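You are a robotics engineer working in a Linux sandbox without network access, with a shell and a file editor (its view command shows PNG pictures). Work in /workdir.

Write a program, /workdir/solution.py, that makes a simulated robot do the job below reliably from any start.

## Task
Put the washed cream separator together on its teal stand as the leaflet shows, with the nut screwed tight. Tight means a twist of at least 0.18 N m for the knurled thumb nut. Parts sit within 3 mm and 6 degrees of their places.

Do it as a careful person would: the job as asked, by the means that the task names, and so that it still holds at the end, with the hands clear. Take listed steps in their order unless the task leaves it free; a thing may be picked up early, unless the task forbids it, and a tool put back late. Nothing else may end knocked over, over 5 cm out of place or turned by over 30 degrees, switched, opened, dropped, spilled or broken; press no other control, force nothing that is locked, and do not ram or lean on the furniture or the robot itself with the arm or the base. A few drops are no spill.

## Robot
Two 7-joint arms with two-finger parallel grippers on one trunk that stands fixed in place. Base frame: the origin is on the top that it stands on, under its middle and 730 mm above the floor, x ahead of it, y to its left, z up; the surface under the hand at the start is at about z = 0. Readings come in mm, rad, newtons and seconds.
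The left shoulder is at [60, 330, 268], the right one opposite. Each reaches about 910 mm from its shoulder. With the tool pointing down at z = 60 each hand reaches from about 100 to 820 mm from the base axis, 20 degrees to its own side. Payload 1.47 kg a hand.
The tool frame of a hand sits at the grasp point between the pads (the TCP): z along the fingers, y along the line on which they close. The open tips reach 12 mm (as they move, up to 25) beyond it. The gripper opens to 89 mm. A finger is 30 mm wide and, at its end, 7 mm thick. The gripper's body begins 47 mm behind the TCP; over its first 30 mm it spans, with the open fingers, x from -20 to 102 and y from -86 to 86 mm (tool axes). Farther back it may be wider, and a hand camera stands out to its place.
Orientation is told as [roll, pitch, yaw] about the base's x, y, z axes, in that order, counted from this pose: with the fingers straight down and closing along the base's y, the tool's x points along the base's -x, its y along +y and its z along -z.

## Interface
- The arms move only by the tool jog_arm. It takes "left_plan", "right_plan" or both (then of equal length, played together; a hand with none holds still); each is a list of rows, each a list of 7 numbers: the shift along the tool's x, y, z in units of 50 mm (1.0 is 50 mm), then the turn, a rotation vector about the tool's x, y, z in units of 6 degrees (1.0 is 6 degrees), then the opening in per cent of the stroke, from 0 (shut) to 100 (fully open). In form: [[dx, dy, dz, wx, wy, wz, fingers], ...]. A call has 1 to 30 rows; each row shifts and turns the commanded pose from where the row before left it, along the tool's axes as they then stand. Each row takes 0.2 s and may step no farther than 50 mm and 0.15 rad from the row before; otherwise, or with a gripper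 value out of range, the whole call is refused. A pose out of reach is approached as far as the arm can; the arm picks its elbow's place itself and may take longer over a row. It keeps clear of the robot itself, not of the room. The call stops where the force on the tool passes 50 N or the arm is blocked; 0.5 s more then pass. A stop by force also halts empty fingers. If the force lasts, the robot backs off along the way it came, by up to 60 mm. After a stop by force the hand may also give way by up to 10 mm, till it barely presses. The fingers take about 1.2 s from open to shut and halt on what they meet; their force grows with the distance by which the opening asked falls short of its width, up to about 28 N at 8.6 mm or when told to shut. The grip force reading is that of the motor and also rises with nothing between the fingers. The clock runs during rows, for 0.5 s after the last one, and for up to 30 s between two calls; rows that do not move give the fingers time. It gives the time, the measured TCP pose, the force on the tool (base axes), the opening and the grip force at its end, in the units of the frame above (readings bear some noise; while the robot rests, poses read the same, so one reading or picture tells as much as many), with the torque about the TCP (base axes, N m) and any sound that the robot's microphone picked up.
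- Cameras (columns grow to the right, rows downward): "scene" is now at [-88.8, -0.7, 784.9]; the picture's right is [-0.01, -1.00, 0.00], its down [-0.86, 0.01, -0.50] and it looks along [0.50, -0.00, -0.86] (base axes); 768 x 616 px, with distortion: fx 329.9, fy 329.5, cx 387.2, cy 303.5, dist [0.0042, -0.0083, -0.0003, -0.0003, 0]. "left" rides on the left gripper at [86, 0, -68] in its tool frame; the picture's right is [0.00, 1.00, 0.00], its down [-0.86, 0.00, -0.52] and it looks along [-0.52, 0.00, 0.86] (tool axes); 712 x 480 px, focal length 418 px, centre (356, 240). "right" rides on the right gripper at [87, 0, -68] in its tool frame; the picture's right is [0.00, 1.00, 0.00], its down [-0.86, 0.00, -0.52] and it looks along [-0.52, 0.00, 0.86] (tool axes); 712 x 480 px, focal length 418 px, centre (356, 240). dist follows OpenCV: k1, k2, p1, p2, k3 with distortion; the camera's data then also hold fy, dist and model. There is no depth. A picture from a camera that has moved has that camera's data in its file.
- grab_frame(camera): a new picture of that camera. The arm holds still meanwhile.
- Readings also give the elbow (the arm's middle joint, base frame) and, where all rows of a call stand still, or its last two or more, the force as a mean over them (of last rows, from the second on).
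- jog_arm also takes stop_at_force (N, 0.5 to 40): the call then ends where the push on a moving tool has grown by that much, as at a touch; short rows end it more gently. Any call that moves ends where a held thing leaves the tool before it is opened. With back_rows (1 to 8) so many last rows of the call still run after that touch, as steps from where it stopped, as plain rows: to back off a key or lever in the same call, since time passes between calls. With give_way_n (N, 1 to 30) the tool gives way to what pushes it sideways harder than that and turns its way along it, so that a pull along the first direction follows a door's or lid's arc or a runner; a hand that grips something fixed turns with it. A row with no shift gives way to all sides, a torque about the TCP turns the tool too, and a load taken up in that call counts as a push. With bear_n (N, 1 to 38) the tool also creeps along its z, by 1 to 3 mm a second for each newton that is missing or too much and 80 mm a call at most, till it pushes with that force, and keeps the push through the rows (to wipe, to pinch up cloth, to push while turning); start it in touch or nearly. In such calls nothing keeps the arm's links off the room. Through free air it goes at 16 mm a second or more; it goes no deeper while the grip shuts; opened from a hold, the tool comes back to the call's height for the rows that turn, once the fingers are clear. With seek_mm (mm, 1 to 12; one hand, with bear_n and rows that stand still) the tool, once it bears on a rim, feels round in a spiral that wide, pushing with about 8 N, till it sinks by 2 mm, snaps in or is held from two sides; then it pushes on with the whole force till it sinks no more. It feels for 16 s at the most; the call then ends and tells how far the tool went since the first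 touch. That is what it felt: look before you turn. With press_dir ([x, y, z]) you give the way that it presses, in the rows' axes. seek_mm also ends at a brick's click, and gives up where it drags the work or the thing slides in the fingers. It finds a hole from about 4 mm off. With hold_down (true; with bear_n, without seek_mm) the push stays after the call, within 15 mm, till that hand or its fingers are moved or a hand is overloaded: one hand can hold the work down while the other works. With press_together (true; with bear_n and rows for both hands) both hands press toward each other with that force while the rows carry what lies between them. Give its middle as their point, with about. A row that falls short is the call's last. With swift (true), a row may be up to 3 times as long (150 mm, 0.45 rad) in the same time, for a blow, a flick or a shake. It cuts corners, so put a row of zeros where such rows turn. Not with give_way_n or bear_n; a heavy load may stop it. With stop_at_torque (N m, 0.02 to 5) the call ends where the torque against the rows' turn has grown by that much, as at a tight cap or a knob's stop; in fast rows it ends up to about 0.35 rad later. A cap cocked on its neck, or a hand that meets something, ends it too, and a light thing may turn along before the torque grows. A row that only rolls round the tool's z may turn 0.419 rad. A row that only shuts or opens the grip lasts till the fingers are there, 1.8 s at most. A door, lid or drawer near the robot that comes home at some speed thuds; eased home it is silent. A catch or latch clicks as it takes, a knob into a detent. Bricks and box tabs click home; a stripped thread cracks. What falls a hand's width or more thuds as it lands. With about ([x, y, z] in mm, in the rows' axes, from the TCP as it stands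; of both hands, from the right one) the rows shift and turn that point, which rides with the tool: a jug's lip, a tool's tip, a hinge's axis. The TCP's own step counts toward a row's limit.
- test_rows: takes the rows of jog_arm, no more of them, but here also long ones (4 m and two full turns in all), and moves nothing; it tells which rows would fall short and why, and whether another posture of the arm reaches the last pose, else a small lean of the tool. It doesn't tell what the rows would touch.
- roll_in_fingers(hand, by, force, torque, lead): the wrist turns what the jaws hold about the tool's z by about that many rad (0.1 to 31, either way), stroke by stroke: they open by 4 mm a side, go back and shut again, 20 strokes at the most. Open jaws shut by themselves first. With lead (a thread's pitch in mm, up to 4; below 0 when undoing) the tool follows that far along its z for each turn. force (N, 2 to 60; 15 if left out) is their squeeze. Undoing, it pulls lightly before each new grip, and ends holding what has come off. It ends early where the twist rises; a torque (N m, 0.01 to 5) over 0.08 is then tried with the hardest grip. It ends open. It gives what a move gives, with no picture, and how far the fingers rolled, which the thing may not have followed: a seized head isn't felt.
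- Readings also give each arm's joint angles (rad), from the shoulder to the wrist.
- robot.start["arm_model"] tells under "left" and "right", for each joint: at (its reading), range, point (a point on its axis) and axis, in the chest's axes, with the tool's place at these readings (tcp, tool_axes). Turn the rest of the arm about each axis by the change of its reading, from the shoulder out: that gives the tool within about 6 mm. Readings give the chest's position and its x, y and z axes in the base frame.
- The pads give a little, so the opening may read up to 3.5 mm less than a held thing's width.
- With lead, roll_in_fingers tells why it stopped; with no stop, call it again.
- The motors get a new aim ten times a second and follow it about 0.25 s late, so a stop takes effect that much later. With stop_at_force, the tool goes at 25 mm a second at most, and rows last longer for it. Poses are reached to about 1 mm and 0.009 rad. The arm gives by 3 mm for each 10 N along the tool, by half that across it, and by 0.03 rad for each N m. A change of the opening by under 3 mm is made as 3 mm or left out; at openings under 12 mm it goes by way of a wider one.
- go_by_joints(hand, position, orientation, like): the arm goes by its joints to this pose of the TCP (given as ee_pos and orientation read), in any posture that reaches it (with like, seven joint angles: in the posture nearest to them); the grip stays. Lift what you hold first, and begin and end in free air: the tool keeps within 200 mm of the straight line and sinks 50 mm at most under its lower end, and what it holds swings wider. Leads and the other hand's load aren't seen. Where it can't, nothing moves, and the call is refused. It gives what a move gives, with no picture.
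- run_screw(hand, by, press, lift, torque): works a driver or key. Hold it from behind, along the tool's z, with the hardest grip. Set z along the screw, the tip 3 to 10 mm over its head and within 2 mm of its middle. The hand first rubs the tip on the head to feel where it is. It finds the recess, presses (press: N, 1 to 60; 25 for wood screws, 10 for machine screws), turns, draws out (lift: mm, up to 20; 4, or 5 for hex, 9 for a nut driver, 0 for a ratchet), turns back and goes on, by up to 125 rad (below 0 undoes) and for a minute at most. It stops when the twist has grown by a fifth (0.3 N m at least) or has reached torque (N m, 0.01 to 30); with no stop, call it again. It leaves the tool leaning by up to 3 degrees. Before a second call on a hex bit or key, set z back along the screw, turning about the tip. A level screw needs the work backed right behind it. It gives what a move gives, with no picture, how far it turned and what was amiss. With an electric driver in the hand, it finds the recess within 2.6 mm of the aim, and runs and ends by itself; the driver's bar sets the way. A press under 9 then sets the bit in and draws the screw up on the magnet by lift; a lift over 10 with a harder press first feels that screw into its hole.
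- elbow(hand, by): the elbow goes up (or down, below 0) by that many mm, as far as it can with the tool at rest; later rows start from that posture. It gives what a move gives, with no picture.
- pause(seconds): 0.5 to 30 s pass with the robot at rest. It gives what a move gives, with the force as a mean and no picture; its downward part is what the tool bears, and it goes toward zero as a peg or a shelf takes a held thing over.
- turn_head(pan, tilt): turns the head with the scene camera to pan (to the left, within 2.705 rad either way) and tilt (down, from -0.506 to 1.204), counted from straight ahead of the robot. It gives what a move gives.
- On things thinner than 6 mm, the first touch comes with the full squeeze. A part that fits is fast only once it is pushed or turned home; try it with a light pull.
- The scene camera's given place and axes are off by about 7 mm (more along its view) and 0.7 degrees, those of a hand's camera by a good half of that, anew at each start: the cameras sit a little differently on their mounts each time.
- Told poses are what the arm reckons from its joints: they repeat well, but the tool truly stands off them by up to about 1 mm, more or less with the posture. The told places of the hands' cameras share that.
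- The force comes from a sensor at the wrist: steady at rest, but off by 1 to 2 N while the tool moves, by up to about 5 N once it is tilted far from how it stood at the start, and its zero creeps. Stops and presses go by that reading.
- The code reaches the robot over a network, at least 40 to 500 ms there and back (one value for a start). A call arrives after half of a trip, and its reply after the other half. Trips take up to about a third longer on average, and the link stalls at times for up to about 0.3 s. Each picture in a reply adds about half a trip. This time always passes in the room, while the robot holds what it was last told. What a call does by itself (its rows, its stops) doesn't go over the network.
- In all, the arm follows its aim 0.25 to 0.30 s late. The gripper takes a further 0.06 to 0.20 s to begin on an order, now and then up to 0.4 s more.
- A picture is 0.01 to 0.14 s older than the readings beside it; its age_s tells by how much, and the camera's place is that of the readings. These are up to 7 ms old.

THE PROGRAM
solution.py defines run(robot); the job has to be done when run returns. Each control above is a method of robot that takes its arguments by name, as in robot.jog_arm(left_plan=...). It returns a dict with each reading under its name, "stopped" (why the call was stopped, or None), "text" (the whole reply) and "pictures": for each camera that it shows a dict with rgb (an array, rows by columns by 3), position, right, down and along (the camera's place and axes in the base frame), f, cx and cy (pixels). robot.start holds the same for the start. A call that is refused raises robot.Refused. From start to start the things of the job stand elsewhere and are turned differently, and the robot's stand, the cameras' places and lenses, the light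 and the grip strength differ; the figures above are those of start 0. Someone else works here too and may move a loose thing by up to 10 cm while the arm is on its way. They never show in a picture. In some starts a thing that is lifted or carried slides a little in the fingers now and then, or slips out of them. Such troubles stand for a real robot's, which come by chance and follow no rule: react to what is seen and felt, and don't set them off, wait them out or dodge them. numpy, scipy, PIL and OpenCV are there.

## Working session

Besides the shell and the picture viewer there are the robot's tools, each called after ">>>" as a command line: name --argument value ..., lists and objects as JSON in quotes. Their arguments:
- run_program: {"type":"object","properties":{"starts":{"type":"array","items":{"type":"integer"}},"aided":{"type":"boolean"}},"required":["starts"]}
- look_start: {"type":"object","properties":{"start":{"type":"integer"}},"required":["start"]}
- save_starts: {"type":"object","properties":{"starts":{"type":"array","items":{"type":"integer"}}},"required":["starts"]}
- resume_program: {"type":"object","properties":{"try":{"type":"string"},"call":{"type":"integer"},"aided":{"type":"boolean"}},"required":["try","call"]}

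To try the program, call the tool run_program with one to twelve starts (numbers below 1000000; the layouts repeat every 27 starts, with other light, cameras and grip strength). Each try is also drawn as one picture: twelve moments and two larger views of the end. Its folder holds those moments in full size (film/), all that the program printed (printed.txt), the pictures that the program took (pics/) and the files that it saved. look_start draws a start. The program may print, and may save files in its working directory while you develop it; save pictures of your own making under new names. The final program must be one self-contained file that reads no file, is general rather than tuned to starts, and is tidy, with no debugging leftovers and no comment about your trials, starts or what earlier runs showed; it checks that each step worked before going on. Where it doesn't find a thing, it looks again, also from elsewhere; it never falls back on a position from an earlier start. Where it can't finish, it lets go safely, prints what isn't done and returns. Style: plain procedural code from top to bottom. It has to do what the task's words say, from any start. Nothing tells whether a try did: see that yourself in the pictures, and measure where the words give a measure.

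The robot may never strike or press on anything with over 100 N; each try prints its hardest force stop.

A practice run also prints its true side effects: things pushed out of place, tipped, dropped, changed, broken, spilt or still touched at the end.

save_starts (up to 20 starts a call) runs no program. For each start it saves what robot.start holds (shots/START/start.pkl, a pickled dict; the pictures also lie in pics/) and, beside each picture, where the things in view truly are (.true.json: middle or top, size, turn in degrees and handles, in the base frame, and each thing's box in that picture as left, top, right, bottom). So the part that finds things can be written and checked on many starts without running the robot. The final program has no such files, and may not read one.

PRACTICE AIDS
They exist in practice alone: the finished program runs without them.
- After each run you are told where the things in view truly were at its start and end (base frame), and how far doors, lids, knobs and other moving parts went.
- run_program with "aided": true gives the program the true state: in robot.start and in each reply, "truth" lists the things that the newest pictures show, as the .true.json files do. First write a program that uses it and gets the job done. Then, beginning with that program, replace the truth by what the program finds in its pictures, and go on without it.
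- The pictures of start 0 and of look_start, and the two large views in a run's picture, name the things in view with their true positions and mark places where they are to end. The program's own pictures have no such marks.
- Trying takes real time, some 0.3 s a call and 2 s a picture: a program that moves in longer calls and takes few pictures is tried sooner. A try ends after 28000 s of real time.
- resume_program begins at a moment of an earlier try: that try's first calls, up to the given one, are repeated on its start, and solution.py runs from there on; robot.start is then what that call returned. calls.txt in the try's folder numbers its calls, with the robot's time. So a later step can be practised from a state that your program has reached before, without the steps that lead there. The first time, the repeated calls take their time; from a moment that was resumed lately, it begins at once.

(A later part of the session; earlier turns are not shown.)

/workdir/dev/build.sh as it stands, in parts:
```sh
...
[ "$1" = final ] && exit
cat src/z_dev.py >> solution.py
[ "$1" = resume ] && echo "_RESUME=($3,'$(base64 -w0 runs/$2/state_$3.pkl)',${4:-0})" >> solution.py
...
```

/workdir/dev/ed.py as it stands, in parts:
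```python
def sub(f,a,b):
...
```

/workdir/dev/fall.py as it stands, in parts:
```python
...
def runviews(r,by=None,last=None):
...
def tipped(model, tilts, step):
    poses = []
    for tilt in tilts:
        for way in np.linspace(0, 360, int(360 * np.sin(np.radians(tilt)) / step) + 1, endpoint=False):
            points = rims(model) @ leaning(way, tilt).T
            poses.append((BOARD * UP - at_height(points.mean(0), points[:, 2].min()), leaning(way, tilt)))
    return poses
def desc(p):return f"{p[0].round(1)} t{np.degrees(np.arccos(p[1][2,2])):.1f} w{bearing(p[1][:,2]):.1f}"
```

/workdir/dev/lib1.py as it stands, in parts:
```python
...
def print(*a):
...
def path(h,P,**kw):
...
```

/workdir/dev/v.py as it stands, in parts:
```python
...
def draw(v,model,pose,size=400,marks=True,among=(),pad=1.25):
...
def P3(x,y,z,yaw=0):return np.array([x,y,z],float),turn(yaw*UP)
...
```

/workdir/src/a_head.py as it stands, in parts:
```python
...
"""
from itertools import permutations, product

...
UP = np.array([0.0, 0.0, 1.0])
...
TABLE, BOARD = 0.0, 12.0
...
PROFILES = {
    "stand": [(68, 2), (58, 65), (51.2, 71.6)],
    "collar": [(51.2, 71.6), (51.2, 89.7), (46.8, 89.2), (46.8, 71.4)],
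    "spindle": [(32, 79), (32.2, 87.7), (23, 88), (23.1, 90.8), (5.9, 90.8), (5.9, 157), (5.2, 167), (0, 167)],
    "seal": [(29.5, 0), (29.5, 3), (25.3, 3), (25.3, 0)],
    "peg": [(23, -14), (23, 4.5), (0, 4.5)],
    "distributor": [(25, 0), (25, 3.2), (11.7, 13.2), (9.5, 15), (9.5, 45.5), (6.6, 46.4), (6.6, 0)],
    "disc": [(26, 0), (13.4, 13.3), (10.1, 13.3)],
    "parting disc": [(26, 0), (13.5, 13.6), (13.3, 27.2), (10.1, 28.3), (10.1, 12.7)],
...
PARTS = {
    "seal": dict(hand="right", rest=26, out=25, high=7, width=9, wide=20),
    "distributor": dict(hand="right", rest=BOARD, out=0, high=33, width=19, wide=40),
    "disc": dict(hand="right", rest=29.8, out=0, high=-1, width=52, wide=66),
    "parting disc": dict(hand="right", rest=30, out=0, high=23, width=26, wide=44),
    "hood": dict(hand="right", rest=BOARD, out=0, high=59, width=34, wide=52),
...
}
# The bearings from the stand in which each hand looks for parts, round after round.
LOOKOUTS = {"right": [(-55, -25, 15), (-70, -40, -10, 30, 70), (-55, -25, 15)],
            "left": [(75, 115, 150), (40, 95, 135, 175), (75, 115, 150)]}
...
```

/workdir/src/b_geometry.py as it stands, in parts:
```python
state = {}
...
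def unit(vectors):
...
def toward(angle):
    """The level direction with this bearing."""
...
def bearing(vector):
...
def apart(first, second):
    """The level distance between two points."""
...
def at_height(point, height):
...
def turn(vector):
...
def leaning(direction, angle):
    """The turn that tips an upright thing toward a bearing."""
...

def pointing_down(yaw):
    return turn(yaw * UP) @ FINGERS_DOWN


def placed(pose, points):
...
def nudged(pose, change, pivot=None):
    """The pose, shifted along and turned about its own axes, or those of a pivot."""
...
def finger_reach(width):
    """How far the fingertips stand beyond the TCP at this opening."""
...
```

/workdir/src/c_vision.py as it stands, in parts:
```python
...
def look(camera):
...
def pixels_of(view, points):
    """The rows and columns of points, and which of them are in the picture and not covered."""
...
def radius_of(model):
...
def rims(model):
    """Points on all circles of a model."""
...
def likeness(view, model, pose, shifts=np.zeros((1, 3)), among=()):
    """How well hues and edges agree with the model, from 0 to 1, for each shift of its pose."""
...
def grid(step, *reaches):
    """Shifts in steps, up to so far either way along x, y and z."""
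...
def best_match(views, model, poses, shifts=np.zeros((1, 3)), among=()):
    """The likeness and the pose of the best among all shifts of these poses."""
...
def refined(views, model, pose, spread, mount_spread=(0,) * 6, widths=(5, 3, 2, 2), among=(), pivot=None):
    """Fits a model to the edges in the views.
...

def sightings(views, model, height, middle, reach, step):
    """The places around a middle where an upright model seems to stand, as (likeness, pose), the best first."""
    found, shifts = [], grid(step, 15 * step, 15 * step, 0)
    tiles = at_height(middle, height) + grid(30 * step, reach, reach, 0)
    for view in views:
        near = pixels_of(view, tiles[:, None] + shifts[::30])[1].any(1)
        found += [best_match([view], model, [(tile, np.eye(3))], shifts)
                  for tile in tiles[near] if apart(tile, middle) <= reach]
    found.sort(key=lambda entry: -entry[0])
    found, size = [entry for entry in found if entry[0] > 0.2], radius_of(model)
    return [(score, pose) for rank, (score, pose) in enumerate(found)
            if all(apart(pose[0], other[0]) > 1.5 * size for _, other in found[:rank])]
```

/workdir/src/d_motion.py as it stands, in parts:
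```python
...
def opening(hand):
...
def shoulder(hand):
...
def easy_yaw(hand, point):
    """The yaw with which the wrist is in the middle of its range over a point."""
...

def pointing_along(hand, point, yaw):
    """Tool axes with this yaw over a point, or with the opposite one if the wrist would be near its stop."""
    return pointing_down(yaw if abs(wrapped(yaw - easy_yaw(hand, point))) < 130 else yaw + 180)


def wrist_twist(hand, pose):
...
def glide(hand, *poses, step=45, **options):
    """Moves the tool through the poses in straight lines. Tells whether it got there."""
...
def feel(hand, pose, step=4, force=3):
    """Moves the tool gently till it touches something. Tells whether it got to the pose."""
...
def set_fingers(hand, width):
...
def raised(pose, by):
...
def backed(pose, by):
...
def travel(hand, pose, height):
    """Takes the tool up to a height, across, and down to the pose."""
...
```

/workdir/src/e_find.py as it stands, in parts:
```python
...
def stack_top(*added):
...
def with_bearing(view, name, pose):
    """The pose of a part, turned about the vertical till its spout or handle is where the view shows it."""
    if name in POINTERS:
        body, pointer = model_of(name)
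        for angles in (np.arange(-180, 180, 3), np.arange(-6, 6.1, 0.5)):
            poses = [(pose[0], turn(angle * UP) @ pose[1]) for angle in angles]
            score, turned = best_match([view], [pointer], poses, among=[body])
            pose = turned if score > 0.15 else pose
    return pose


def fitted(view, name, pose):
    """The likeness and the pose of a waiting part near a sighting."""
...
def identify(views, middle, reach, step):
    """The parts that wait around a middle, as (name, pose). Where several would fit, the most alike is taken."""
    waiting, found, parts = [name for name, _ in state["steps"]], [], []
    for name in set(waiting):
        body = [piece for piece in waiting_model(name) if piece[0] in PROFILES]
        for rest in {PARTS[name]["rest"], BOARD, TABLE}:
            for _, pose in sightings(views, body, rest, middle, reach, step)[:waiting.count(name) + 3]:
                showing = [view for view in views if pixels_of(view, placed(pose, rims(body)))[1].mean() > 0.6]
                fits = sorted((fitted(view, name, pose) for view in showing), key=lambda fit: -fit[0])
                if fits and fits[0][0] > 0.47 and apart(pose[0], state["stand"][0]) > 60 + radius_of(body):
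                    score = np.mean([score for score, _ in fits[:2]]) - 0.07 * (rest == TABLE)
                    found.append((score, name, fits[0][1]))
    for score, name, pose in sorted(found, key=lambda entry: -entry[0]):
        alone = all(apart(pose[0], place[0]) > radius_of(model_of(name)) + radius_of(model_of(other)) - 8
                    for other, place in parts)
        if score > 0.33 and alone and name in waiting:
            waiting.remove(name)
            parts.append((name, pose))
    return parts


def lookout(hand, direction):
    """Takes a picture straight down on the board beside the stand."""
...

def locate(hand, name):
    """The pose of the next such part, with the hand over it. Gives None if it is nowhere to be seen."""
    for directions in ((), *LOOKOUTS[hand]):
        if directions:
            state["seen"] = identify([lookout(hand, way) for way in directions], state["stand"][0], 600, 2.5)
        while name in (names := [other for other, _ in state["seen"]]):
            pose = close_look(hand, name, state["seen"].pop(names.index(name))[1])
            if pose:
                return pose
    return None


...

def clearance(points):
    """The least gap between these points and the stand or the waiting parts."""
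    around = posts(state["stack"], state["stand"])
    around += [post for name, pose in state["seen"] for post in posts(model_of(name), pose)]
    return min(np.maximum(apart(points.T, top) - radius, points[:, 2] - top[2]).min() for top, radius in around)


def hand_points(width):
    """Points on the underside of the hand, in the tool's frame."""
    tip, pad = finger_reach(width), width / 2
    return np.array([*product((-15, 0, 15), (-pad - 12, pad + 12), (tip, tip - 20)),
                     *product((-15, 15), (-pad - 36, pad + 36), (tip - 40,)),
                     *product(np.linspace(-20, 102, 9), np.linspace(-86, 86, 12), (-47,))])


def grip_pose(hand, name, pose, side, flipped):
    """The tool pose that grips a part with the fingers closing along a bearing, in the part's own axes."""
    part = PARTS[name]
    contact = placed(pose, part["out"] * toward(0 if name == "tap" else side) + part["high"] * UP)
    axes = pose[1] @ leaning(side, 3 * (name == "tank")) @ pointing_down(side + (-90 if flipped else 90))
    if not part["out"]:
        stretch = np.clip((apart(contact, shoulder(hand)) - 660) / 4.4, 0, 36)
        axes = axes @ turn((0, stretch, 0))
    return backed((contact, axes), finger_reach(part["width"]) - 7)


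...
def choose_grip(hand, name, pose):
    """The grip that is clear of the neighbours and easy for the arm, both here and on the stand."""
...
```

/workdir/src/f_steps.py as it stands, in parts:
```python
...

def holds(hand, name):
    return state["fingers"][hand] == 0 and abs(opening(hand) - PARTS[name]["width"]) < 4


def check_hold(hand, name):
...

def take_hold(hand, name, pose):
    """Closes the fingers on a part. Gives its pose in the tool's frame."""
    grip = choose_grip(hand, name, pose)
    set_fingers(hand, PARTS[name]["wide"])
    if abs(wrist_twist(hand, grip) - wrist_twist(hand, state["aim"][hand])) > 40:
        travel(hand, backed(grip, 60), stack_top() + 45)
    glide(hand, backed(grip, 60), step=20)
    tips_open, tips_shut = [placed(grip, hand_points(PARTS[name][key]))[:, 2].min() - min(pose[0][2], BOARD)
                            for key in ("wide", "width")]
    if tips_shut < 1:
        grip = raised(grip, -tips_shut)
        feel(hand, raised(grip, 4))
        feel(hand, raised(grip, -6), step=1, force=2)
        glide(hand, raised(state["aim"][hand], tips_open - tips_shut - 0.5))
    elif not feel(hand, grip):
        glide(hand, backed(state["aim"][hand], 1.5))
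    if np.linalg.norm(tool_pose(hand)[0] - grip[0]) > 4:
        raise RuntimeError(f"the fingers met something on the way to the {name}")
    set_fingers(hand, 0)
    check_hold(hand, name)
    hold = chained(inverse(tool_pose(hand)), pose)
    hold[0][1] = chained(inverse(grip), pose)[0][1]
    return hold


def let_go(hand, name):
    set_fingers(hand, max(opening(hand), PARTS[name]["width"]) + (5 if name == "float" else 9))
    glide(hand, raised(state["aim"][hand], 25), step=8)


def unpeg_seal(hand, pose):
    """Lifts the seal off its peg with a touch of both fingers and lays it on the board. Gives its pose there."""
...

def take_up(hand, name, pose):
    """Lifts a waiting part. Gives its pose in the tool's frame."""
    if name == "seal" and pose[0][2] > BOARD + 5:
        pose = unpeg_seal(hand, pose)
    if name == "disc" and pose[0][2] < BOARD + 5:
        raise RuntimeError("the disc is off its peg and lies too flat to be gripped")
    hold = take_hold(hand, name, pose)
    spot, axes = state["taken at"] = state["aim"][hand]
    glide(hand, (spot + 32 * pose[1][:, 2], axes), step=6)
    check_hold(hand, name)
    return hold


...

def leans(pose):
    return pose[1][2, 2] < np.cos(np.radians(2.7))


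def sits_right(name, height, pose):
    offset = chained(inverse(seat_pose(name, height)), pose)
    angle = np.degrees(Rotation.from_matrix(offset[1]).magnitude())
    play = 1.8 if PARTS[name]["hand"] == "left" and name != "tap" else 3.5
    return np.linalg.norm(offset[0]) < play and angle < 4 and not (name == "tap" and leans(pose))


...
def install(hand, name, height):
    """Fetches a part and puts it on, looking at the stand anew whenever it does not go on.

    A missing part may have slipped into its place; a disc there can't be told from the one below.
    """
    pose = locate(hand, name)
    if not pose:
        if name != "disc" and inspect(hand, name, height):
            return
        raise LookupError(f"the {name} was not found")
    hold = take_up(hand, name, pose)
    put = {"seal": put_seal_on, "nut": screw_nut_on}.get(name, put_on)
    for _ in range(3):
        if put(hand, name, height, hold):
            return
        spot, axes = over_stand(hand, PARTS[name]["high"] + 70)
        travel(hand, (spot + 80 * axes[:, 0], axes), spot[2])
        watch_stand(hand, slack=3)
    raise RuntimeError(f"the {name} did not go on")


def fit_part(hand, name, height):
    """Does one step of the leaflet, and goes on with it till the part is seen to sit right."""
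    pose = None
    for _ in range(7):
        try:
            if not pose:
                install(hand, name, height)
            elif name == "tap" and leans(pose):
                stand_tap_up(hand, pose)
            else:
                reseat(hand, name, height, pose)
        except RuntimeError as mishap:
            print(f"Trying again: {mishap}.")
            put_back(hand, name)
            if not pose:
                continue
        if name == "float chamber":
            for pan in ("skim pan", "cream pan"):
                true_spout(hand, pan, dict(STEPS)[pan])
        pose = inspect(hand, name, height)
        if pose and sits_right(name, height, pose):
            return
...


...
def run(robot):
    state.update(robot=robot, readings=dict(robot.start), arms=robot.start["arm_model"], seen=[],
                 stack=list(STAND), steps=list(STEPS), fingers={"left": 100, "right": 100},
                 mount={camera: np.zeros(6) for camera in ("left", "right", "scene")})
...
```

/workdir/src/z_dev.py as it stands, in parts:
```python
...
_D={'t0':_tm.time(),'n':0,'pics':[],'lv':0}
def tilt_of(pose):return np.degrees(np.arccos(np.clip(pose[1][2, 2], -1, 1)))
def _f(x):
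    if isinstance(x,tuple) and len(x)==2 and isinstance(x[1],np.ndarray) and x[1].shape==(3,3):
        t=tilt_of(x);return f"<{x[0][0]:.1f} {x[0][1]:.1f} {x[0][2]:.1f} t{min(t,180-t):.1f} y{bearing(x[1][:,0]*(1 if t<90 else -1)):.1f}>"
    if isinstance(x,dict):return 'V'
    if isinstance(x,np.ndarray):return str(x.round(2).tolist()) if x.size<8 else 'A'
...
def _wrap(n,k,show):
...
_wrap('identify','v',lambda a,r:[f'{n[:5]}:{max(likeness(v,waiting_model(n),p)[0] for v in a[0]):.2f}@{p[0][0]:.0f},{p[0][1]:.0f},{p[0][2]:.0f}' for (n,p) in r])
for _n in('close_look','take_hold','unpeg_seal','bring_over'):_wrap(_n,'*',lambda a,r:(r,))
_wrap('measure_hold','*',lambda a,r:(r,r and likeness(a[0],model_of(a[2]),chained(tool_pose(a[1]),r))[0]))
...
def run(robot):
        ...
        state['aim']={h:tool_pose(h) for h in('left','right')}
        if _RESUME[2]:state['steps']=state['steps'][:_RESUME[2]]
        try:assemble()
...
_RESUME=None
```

View /workdir/dev/o.png

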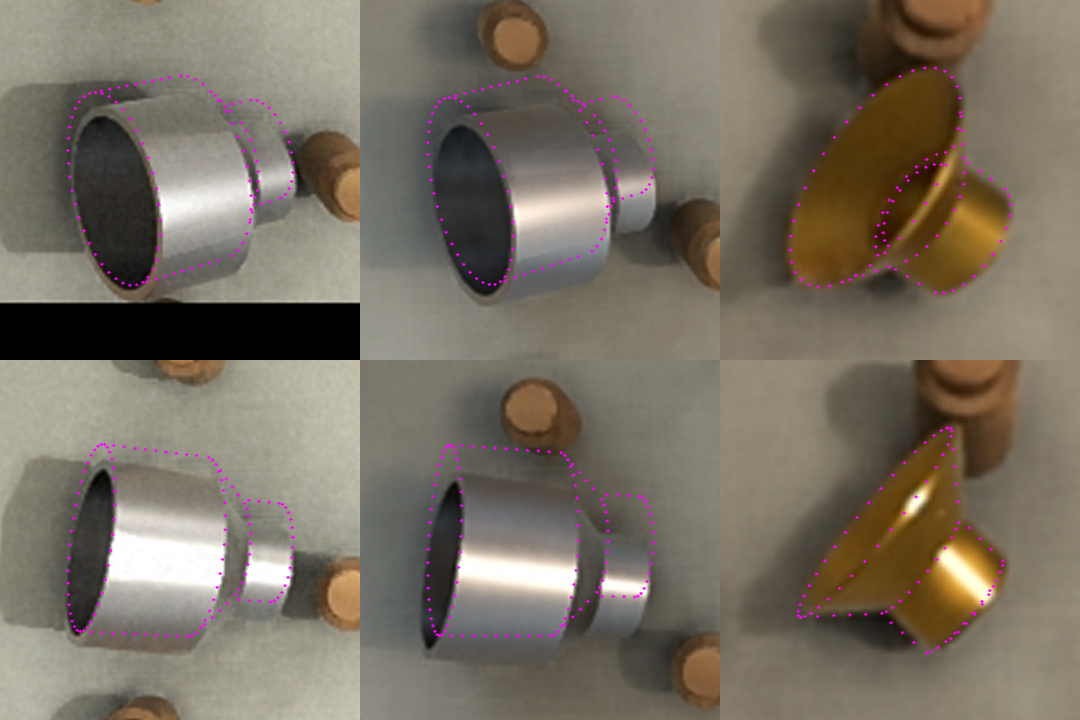

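```bash
cd /workdir; cat > /tmp/t.py <<'E'
exec(open('/workdir/dev/fall.py').read())
from multiprocessing import Pool
def job(a):
    r,name,sig=a
    V=runviews(r,'lookout',3);body=[(name,0)];t0=time.time();out=''
    T=[x for v in V for x in v['info']['truth'] if name.split()[0] in x['name']][0]['centre']
    poses=tipped(body,(15,35,60,90,115),15);step=3.5
    shifts=grid(step,15*step,15*step,0);tiles=at_height(state['stand'][0],0)+grid(30*step,600,600,0)
    for v in V[:2]:
        w={**v,'edges':gaussian_filter(v['edges'],sig)} if sig else v
        near=pixels_of(v,tiles[:,None]+shifts[::30])[1].any(1)
        F=sorted([best_match([w],body,[(p+t,a) for p,a in poses],shifts) for t in tiles[near]],key=lambda e:-e[0])
        out+=f'\n{r} {sig} n{len(poses)} {time.time()-t0:.0f}s '+' '.join(f"{s:.2f}/{likeness(v,body,refined([v],body,p,(3,3,3,6,6,0)))[0]:.2f}"+('*'+desc(p).split(']')[1] if apart(placed(p,rims(body)).mean(0),T)<15 else '') for s,p in F[:6])
    return out
with Pool(2) as p:print(*p.map(job,[(r,n,s) for r,n in(('046_start85','hood'),('049_start90','hood'),('049_start97','parting disc')) for s in(0,1.5)]))
E
OMP_NUM_THREADS=1 timeout 570 python /tmp/t.py
```

```text
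046_start85 0 n89 27s 0.48/0.34 0.47/0.65* t115.0 w98.2 0.47/0.48 0.46/0.29 0.42/0.38 0.39/0.38
046_start85 0 n89 53s 0.48/0.66* t115.0 w98.2 0.38/0.25 0.32/0.34 0.32/0.24 0.32/0.28 0.31/0.31 
046_start85 1.5 n89 27s 0.43/0.48 0.40/0.19 0.38/0.65* t115.0 w98.2 0.36/0.38 0.36/0.39 0.35/0.39
046_start85 1.5 n89 55s 0.37/0.41* t15.0 w102.9 0.35/0.25 0.30/0.28 0.29/0.37 0.27/0.14 0.27/0.34 
049_start90 0 n89 24s 0.49/0.48 0.43/0.39 0.41/0.51 0.40/0.30 0.36/0.34 0.36/0.29
049_start90 0 n89 48s 0.49/0.60 0.29/0.27 0.29/0.12 0.29/0.26 0.28/0.20 0.27/0.26 
049_start90 1.5 n89 24s 0.43/0.48 0.38/0.39 0.37/0.51 0.36/0.29 0.32/0.37 0.30/0.37
049_start90 1.5 n89 48s 0.37/0.32* t90.0 w-172.8 0.29/0.27 0.29/0.26 0.27/0.12 0.24/0.24 0.23/0.30 
049_start97 0 n89 10s 0.45/0.54* t115.0 w65.5 0.25/0.22 0.24/0.24 0.23/0.21 0.23/0.20 0.21/0.16
049_start97 0 n89 22s 0.32/0.26 0.30/0.31 0.27/0.27 0.27/0.27* t90.0 w-86.4 0.21/0.19 0.21/0.29 
049_start97 1.5 n89 11s 0.41/0.54* t115.0 w65.5 0.21/0.22 0.20/0.22 0.19/0.24 0.19/0.20 0.19/0.16
049_start97 1.5 n89 22s 0.30/0.26 0.28/0.26 0.23/0.27* t90.0 w-86.4 0.23/0.27 0.20/0.16 0.19/0.17
```

```bash
cd /workdir; rm -f dev/o.png; cat > /tmp/t.py <<'E'
exec(open('/workdir/dev/fall.py').read())
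V=runviews('049_start90','close_look',3)+runviews('049_start90','lookout',8)
I=[]
for xy in((709,-270),(636,-345),(699,-406)):
    best=[]
    S=[v for v in V if pixels_of(v,at_height(xy,30)+grid(20,20,20,20))[1].all()][:4]
    for h1,h2,r in product(range(24,34,2),range(32,56,2),(12,13)):
        PROFILES['pin']=[(r,0),(r,h1),(9.3,h1),(9.3,h2),(0,h2)]
        s,p=best_match(S,[('pin',0)],[P3(*xy,12)],grid(1,2,2,0));best.append((round(s,2),h1,h2,r,tuple(p[0])))
    best.sort(reverse=True);print([b[:4] for b in best[:3]]);_,h1,h2,r,p=best[0]
    PROFILES['pin']=[(r,0),(r,h1),(9.3,h1),(9.3,h2),(0,h2)]
    I+=[draw(v,[('pin',0)],P3(*p),220,pad=1.5) for v in S[:2]]
cv2.imwrite('dev/o.png',np.hstack(I))
E
OMP_NUM_THREADS=1 timeout 570 python /tmp/t.py
```

```text
Traceback (most recent call last):
  File "/tmp/t.py", line 9, in <module>
    s,p=best_match(S,[('pin',0)],[P3(*xy,12)],grid(1,2,2,0));best.append((round(s,2),h1,h2,r,tuple(p[0])))
        ~~~~~~~~~~^^^^^^^^^^^^^^^^^^^^^^^^^^^^^^^^^^^^^^^^^^
  File "/workdir/src/c_vision.py", line 191, in best_match
    scores = np.mean([[likeness(view, model, pose, shifts, among) for pose in poses] for view in views], 0)
                       ~~~~~~~~^^^^^^^^^^^^^^^^^^^^^^^^^^^^^^^^^^
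  File "/workdir/src/c_vision.py", line 165, in likeness
    points, hues = skin(model, eye, among)
                   ~~~~^^^^^^^^^^^^^^^^^^^
  File "/workdir/src/c_vision.py", line 155, in skin
    hues += [HUES[piece[0]]] * (len(points) - len(hues))
             ~~~~^^^^^^^^^^
KeyError: 'pin'
```

View /workdir/dev/o.png

```text
The path /workdir/dev/o.png does not exist. Please provide a valid path.
```

```bash
cd /workdir; sed -i "s/^I=\[\]/I=[];HUES['pin']=WOOD/" /tmp/t.py; OMP_NUM_THREADS=1 timeout 570 python /tmp/t.py
```

```text
[(np.float64(0.71), 30, 36, 12), (np.float64(0.71), 28, 36, 12), (np.float64(0.71), 28, 34, 12)]
[(np.float64(0.54), 30, 34, 12), (np.float64(0.54), 28, 34, 12), (np.float64(0.53), 28, 32, 12)]
[(np.float64(0.61), 32, 38, 12), (np.float64(0.61), 30, 38, 12), (np.float64(0.6), 32, 40, 12)]
```

View /workdir/dev/o.png

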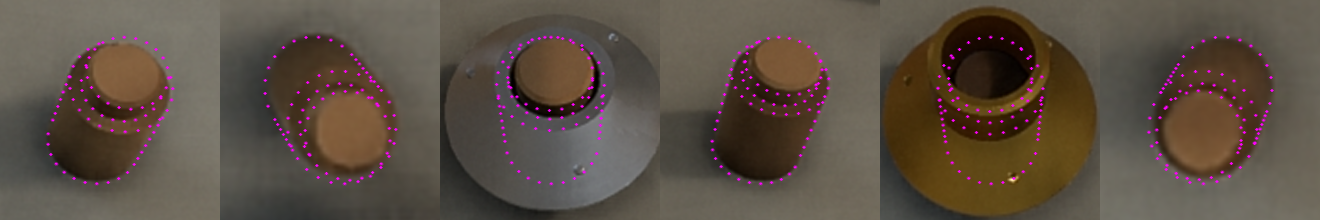

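```bash
cd /workdir; cat > /tmp/e.py <<'E'
import sys; sys.path.insert(0,'dev')
from ed import sub
sub('a_head.py','''    "distributor": [(25, 0), (25, 3.2), (11.7, 13.2), (9.5, 15), (9.5, 45.5), (6.6, 46.4), (6.6, 0)],
''','''    "pin": [(12, -18), (12, 18), (0, 18)],
    "distributor": [(25, 0), (25, 3.2), (11.7, 13.2), (9.5, 15), (9.5, 45.5), (6.6, 46.4), (6.6, 0), (25, 0)],
''')
sub('a_head.py','''# The bearings from the stand''','''# For the parts that can lie on their sides: the tilts at which they rest there, the tilt from which they
# settle on their feet, and the heights and widths at which they can be gripped from the side.
LYING = {
    "distributor": dict(tilts=[110], settles=40, grips=[(33, 19), (9, 50)]),
    "parting disc": dict(tilts=[116], settles=42, grips=[(32, 26), (9, 52)]),
    "hood": dict(tilts=[90, 115], settles=28, grips=[(24, 61), (10, 61), (68, 34)]),
}
# The bearings from the stand''')
sub('b_geometry.py','''def pointing_down(''','''def tilt_of(pose):
    return np.degrees(np.arctan2(np.hypot(*pose[1][:2, 2]), pose[1][2, 2]))


def pointing_down(''')
sub('z_dev.py','def tilt_of(pose):return np.degrees(np.arccos(np.clip(pose[1][2, 2], -1, 1)))\n','')
sub('f_steps.py','''def leans(pose):
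    return pose[1][2, 2] < np.cos(np.radians(2.7))
''','''def is_tipped_tap(name, pose):
    return name == "tap" and tilt_of(pose) > 2.7
''')
sub('f_steps.py','not (name == "tap" and leans(pose))','not is_tipped_tap(name, pose)')
sub('f_steps.py','elif name == "tap" and leans(pose):','elif is_tipped_tap(name, pose):')
sub('c_vision.py','''def sightings(views, model, height, middle, reach, step):
    """The places around a middle where an upright model seems to stand, as (likeness, pose), the best first."""
''','''def showing(views, model, pose):
    return [view for view in views if pixels_of(view, placed(pose, rims(model)))[1].mean() > 0.6]


def sightings(views, model, stances, middle, reach, step):
    """Where, around a middle, a model seems to be in one of these stances, as (likeness, pose), the best first."""
''')
sub('c_vision.py','at_height(middle, height) + grid','at_height(middle, 0) + grid')
sub('c_vision.py','tiles[:, None] + shifts[::30])','stances[0][0] + tiles[:, None] + shifts[::30])')
sub('c_vision.py','[(tile, np.eye(3))], shifts)','[(tile + spot, axes) for spot, axes in stances], shifts)')
sub('e_find.py','''            for _, pose in sightings(views, body, rest, middle, reach, step)[:waiting.count(name) + 3]:
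                showing = [view for view in views if pixels_of(view, placed(pose, rims(body)))[1].mean() > 0.6]
                fits = sorted((fitted(view, name, pose) for view in showing), key=lambda fit: -fit[0])
''','''            places = sightings(views, body, [(rest * UP, np.eye(3))], middle, reach, step)
            for _, pose in places[:waiting.count(name) + 3]:
                fits = sorted((fitted(view, name, pose) for view in showing(views, body, pose)), key=by_score)
''')
sub('e_find.py','sorted(found, key=lambda entry: -entry[0])','sorted(found, key=by_score)')
sub('c_vision.py','found.sort(key=lambda entry: -entry[0])','found.sort(key=by_score)')
sub('c_vision.py','def showing(','''def by_score(entry):
    return -entry[0]


def showing(''')
sub('d_motion.py','''def pointing_along(''','''def stretch(hand, point):
    """How far the tool has to lean toward the shoulder to reach a point."""
    return np.clip((apart(point, shoulder(hand)) - 660) / 4.4, 0, 36)


def stretched(hand, point, axes):
    return leaning(easy_yaw(hand, point), stretch(hand, point)) @ axes


def pointing_along(''')
sub('e_find.py','''        stretch = np.clip((apart(contact, shoulder(hand)) - 660) / 4.4, 0, 36)
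        axes = axes @ turn((0, stretch, 0))
''','''        axes = axes @ turn((0, stretch(hand, contact), 0))
''')
sub('e_find.py','''def locate(hand, name):
    """The pose of the next such part, with the hand over it. Gives None if it is nowhere to be seen."""
    for directions in ((), *LOOKOUTS[hand]):
        if directions:
            state["seen"] = identify([lookout(hand, way) for way in directions], state["stand"][0], 600, 2.5)
''','''def tipped_stances(body, tilts):
    """The poses in which a body touches the board at the origin, tipped by these angles toward all sides."""
    stances = []
    for tilt in tilts:
        for way in np.linspace(0, 360, int(1.3 * radius_of(body) * np.sin(np.radians(tilt))), endpoint=False):
            points = rims(body) @ leaning(way, tilt).T
            stances.append((BOARD * UP - at_height(points.mean(0), points[:, 2].min()), leaning(way, tilt)))
    return stances


def fitted_freely(views, body, pose):
    """The likeness and the pose of a tipped body near a sighting. It takes two views to tell."""
    views = showing(views, body, pose)
    if len(views) < 2:
        return 0, pose
    middle = placed(pose, rims(body).mean(0)), pose[1]
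    poses = [nudged(pose, (0, 0, 0, *angles), middle) for angles in grid(4, 8, 8, 0)]
    pose = refined(views, body, best_match(views, body, poses, grid(1.5, 4.5, 4.5, 3))[1], (2, 2, 2, 4, 4, 0))
    return np.mean([likeness(view, body, pose) for view in views]), pose


def find_fallen(hand, name, views):
    """Searches the views for a part that stands askew or lies on its side, and measures it from close by."""
    body = [(name, 0)]
    stances = tipped_stances(body, [8, 17, 27, *LYING.get(name, {}).get("tilts", [])])
    fits = [fitted_freely(views, body, pose) for view in views
            for _, pose in sightings([view], body, stances, state["stand"][0], 525, 3.5)[:6]]
    score, pose = min([(0, None), *fits], key=by_score)
    if score < 0.3:
        return None
    middle, close = placed(pose, rims(body).mean(0)), []
    for twist in (-70, 70, 0):
        axes = stretched(hand, middle, pointing_down(easy_yaw(hand, middle) + twist))
        travel(hand, backed((middle + 25 * axes[:, 0], axes), 125), stack_top() + 45)
        close.append(look(hand))
    score, pose = fitted_freely(close, body, pose)
    return with_bearing(close[-1], name, pose) if score > 0.35 else None


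def locate(hand, name):
    """The pose of the next such part, with the hand over it. Gives None if it is nowhere to be seen."""
    views = []
    for directions in ((), *LOOKOUTS[hand]):
        if directions:
            views += [lookout(hand, way) for way in directions]
            state["seen"] = identify(views[-len(directions):], state["stand"][0], 600, 2.5)
''')
sub('e_find.py','''                return pose
    return None
''','''                return pose
    return None if name in ("seal", "disc", "tap") else find_fallen(hand, name, views[-8:])
''')
sub('e_find.py','''turned about the vertical till''','''turned about its axis till''')
sub('e_find.py','''poses = [(pose[0], turn(angle * UP) @ pose[1]) for angle in angles]''','''poses = [(pose[0], pose[1] @ turn(angle * UP)) for angle in angles]''')
sub('e_find.py','''def clearance(points):
    """The least gap between these points and the stand or the waiting parts."""''','''def clearance(points, pegs=()):
    """The least gap between these points and the stand, the waiting parts or the pegs."""''')
sub('e_find.py','for name, pose in state["seen"] for post','for name, pose in [*state["seen"], *pegs] for post')
sub('e_find.py','(-pad - 12, pad + 12), (tip, tip - 20))','(-pad - 12, -pad, pad, pad + 12), (tip, tip - 20))')
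open('src/e_find.py','a').write('''

def choose_side_grip(hand, name, pose):
    """The grip across a lying part, and its width: clear of the pegs, and leaning toward the part's top."""
    axis, grips = pose[1][:, 2], []
    for (rank, (high, width)), lean, roll, deep in product(enumerate(LYING[name]["grips"]), (30, 20, 10),
                                                           (0, -15, 15), (7, 3, 0)):
        contact = placed(pose, high * UP)
        along = turn(roll * axis) @ leaning(bearing(axis), lean) @ -UP
        along = stretched(hand, contact - 250 * along, along)
        across = unit(np.cross(along, axis))
        tool = backed((contact, np.c_[np.cross(across, along), across, along]), finger_reach(width) - deep)
        if abs(wrist_twist(hand, tool)) > 160:
            tool = nudged(tool, (0, 0, 0, 0, 0, 180))
        points = placed(tool, hand_points(width + 8))
        room = min(clearance(points, state["pegs"]), points[:, 2].min() - BOARD, 2)
        grips.append((room + 0.3 * deep + 0.06 * lean - 0.05 * abs(roll) - 0.5 * rank, tool, width))
    return min(grips, key=by_score)[1:]


def choose_landing(hand, name, hold):
    """The tool pose that sets a part, held from the side, on a free spot of the board, tipped to settle on its foot."""
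    body, axis, landings = placed(hold, rims([(name, 0)])), hold[1][:, 2], []
    lean = np.clip(np.degrees(np.arctan2(axis[0], -axis[2])) - LYING[name]["settles"], 20, 57)
    bulk = np.vstack([body, hand_points(opening(hand) + 14), [(0, 0, -back) for back in range(100, 401, 50)]])
    places = [pose[0] for _, pose in state["seen"] + state["pegs"]]
    for spot in [(first + second) / 2 for first, second in combinations(places, 2)]:
        way = bearing(spot - state["stand"][0])
        axes = leaning(way, -lean) @ pointing_down(way + 180)
        lowest = min(body @ axes.T, key=lambda point: point[2])
        tool = at_height(spot, BOARD) + radius_of([(name, 0)]) * toward(way) - lowest, axes
        foot = at_height(spot, BOARD) + 40 * toward(np.arange(0, 360, 20))
        room = min(clearance(np.vstack([placed(tool, bulk), foot]), state["pegs"]), 10)
        strain = max(apart(spot, shoulder(hand)) - 770, 0) + max(370 - apart(spot, state["stand"][0]), 0)
        landings.append((room - 0.5 * strain, tool, at_height(spot, BOARD)))
    return min(landings, key=by_score)[1:]
''')
sub('e_find.py','''np.vstack([body, hand_points(opening(hand) + 14), [(0, 0, -back) for back in range(100, 401, 50)]])''','''np.vstack([body, hand_points(opening(hand) + 14)])''')
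sub('a_head.py','import permutations, product','import combinations, permutations, product')
sub('f_steps.py','''def holds(hand, name):
    return state["fingers"][hand] == 0 and abs(opening(hand) - PARTS[name]["width"]) < 4
''','''def holds(hand):
    return state["fingers"][hand] == 0 and abs(opening(hand) - state["width"]) < 4
''')
s=open('src/f_steps.py').read().replace('holds(hand, name)','holds(hand)');open('src/f_steps.py','w').write(s)
sub('f_steps.py','''def take_hold(hand, name, pose):
    """Closes the fingers on a part. Gives its pose in the tool's frame."""
    grip = choose_grip(hand, name, pose)
    set_fingers(hand, PARTS[name]["wide"])
''','''def close_on(hand, name, pose, grip, width, wide):
    """Takes the open fingers to a grip and closes them. Gives the part's pose in the tool's frame."""
    state["width"] = width
    set_fingers(hand, wide)
''')
sub('f_steps.py','''hand_points(PARTS[name][key]))[:, 2].min() - min(pose[0][2], BOARD)
                            for key in ("wide", "width")]''','''hand_points(gap))[:, 2].min() - min(pose[0][2], BOARD)
                            for gap in (wide, width)]''')
sub('f_steps.py','''def let_go(hand, name):
    set_fingers(hand, max(opening(hand), PARTS[name]["width"])''','''def take_hold(hand, name, pose):
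    return close_on(hand, name, pose, choose_grip(hand, name, pose), PARTS[name]["width"], PARTS[name]["wide"])


def lift(hand, name, way):
    spot, axes = state["taken at"] = state["aim"][hand]
    glide(hand, (spot + way, axes), step=6)
    check_hold(hand, name)


def let_go(hand, name):
    set_fingers(hand, max(opening(hand), PARTS[name]["width"])''')
sub('f_steps.py','''def take_up(hand, name, pose):
    """Lifts a waiting part. Gives its pose in the tool's frame."""
    if name == "seal" and pose[0][2] > BOARD + 5:
        pose = unpeg_seal(hand, pose)
    if name == "disc" and pose[0][2] < BOARD + 5:
        raise RuntimeError("the disc is off its peg and lies too flat to be gripped")
    hold = take_hold(hand, name, pose)
    spot, axes = state["taken at"] = state["aim"][hand]
    glide(hand, (spot + 32 * pose[1][:, 2], axes), step=6)
    check_hold(hand, name)
    return hold
''','''def set_upright(hand, name, pose):
    """Lifts a part that lies on its side, turns it most of the way up and lets it settle on a free spot."""
    grip, width = choose_side_grip(hand, name, pose)
    landing, spot = choose_landing(hand, name, close_on(hand, name, pose, grip, width, width + 8))
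    lift(hand, name, 45 * UP)
    travel(hand, raised(landing, 50), stack_top() + 80)
    check_hold(hand, name)
    feel(hand, raised(landing, -8), step=2, force=2)
    set_fingers(hand, width + 14)
    glide(hand, raised(state["aim"][hand], 70), step=8)
    state["seen"].append((name, (spot, np.eye(3))))


def take_up(hand, name, pose):
    """Lifts a waiting part. Gives its pose in the tool's frame."""
    if pose[0][2] > BOARD + 5 and tilt_of(pose) < 1:
        state["pegs"].append(("peg" if name == "seal" else "pin", pose))
        if name == "seal":
            pose = unpeg_seal(hand, pose)
    elif name == "disc":
        raise RuntimeError("the disc is off its peg and lies too flat to be gripped")
    hold = take_hold(hand, name, pose)
    lift(hand, name, 32 * pose[1][:, 2])
    return hold
''')
sub('f_steps.py','''    hold = take_up(hand, name, pose)
''','''    if name in LYING and tilt_of(pose) > 50:
        set_upright(hand, name, pose)
        raise RuntimeError(f"the {name} lay on its side and had to be set up first")
    hold = take_up(hand, name, pose)
''')
sub('f_steps.py','seen=[],\n','seen=[], pegs=[],\n')
sub('z_dev.py',"for _n in('close_look',","_wrap('fitted_freely','f',lambda a,r:r)\nfor _n in('find_fallen','choose_side_grip','choose_landing'):_wrap(_n,'x',lambda a,r:(r,))\nfor _n in('close_look',")
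sub('z_dev.py',"        if _RESUME[2]:","""        if 'pegs' not in state:
            S=state['stand'][0],turn(_YAW*UP);state['pegs']=[('peg',(placed(S,np.array([-149,-151,14])),np.eye(3)))]+[('pin',(placed(S,np.array([-149-88*i,-151+105*j,17.8])),np.eye(3))) for i,j in((2,0),(3,0),(0,1),(1,1),(2,1),(0,2),(1,2),(2,2),(3,2))]
        if _RESUME[2]:""")
E
python /tmp/e.py; dev/build.sh final; python dev/names.py | grep -v shadows
python - <<'E'
import numpy as np
for st,yaw,P in(((444,-75),135.9,[(656,-72),(846,-256),(699,-406),(510,-222)]),((457,-101),133.7,[(669,-106),(851,-297),(699,-442),(517,-251)]),((432,-62),136.7,[(644,-56),(836,-237),(691,-390),(499,-209)])):
    a=np.radians(yaw);R=np.array([[np.cos(a),-np.sin(a)],[np.sin(a),np.cos(a)]]);print(((np.array(P)-st)@R).round(1).tolist())
E
cat > /tmp/t.py <<'E'
exec(open('/workdir/dev/fall.py').read())
from multiprocessing import Pool
def job(a):
    r,name=a
    views=runviews(r,'lookout',8);body=[(name,0)];t0=time.time()
    stances = tipped_stances(body, [8, 17, 27, *LYING.get(name, {}).get("tilts", [])])
    fits = [fitted_freely(views, body, pose) for view in views for _, pose in sightings([view], body, stances, state["stand"][0], 525, 3.5)[:6]]
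    return f'{r} {len(stances)} {time.time()-t0:.0f}s\n'+'\n'.join(f'  {s:.2f} {desc(p)}' for s,p in sorted(fits,key=by_score)[:8])
with Pool(2) as p:print(*p.map(job,(('046_start85','hood'),('049_start90','hood'),('049_start97','parting disc'))),sep='\n')
E
OMP_NUM_THREADS=1 timeout 570 python /tmp/t.py
```

```text
unused set()
long []
[[-150.2, -149.7], [-414.6, -149.8], [-413.5, 60.2], [-149.7, 59.6]]
[[-150.1, -149.8], [-413.9, -149.4], [-413.7, 60.6], [-149.9, 60.3]]
[[-150.2, -149.8], [-414.0, -149.7], [-413.4, 61.1], [-149.6, 61.0]]
046_start85 109 212s
  0.59 [ 775.8 -264.5   55.4] t115.9 w94.1
  0.59 [ 775.8 -264.5   55.4] t115.9 w94.1
  0.59 [ 775.8 -264.5   55.4] t115.9 w94.1
  0.59 [ 775.8 -264.5   55.4] t115.9 w94.1
  0.58 [ 775.8 -264.5   55.4] t115.9 w94.1
  0.35 [ 518.  -485.3   38.2] t87.7 w130.4
  0.31 [ 437.7 -140.5   36.1] t86.5 w-133.0
  0.30 [ 386.9 -618.5   34.4] t84.8 w-33.4
049_start90 109 208s
  0.57 [ 765.3 -284.3   54.2] t114.1 w94.2
  0.54 [ 765.  -284.2   54.2] t114.0 w94.3
  0.54 [ 765.  -284.2   54.2] t114.0 w94.3
  0.54 [ 765.  -284.2   54.2] t114.0 w94.3
  0.37 [ 444.6 -515.6   38.4] t88.5 w124.3
  0.33 [ 830.7 -568.1   59. ] t121.1 w135.7
  0.29 [462.6 197.4  41.2] t88.8 w-133.8
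  0.25 [445.9 262.6  42.5] t92.4 w47.1
049_start97 58 53s
  0.45 [ 555.3 -264.3   36.6] t116.1 w64.0
  0.45 [ 555.3 -264.3   36.6] t116.1 w64.0
  0.45 [ 555.3 -264.3   36.6] t116.1 w64.0
  0.44 [ 555.3 -264.3   36.5] t116.1 w64.1
  0.44 [ 555.2 -264.3   36.6] t116.2 w63.9
  0.43 [ 555.2 -264.3   36.3] t116.2 w64.1
  0.19 [ 363.5 -358.2   30.2] t112.4 w53.2
  0.19 [ 365.2 -359.1   30.8] t112.8 w52.1
```

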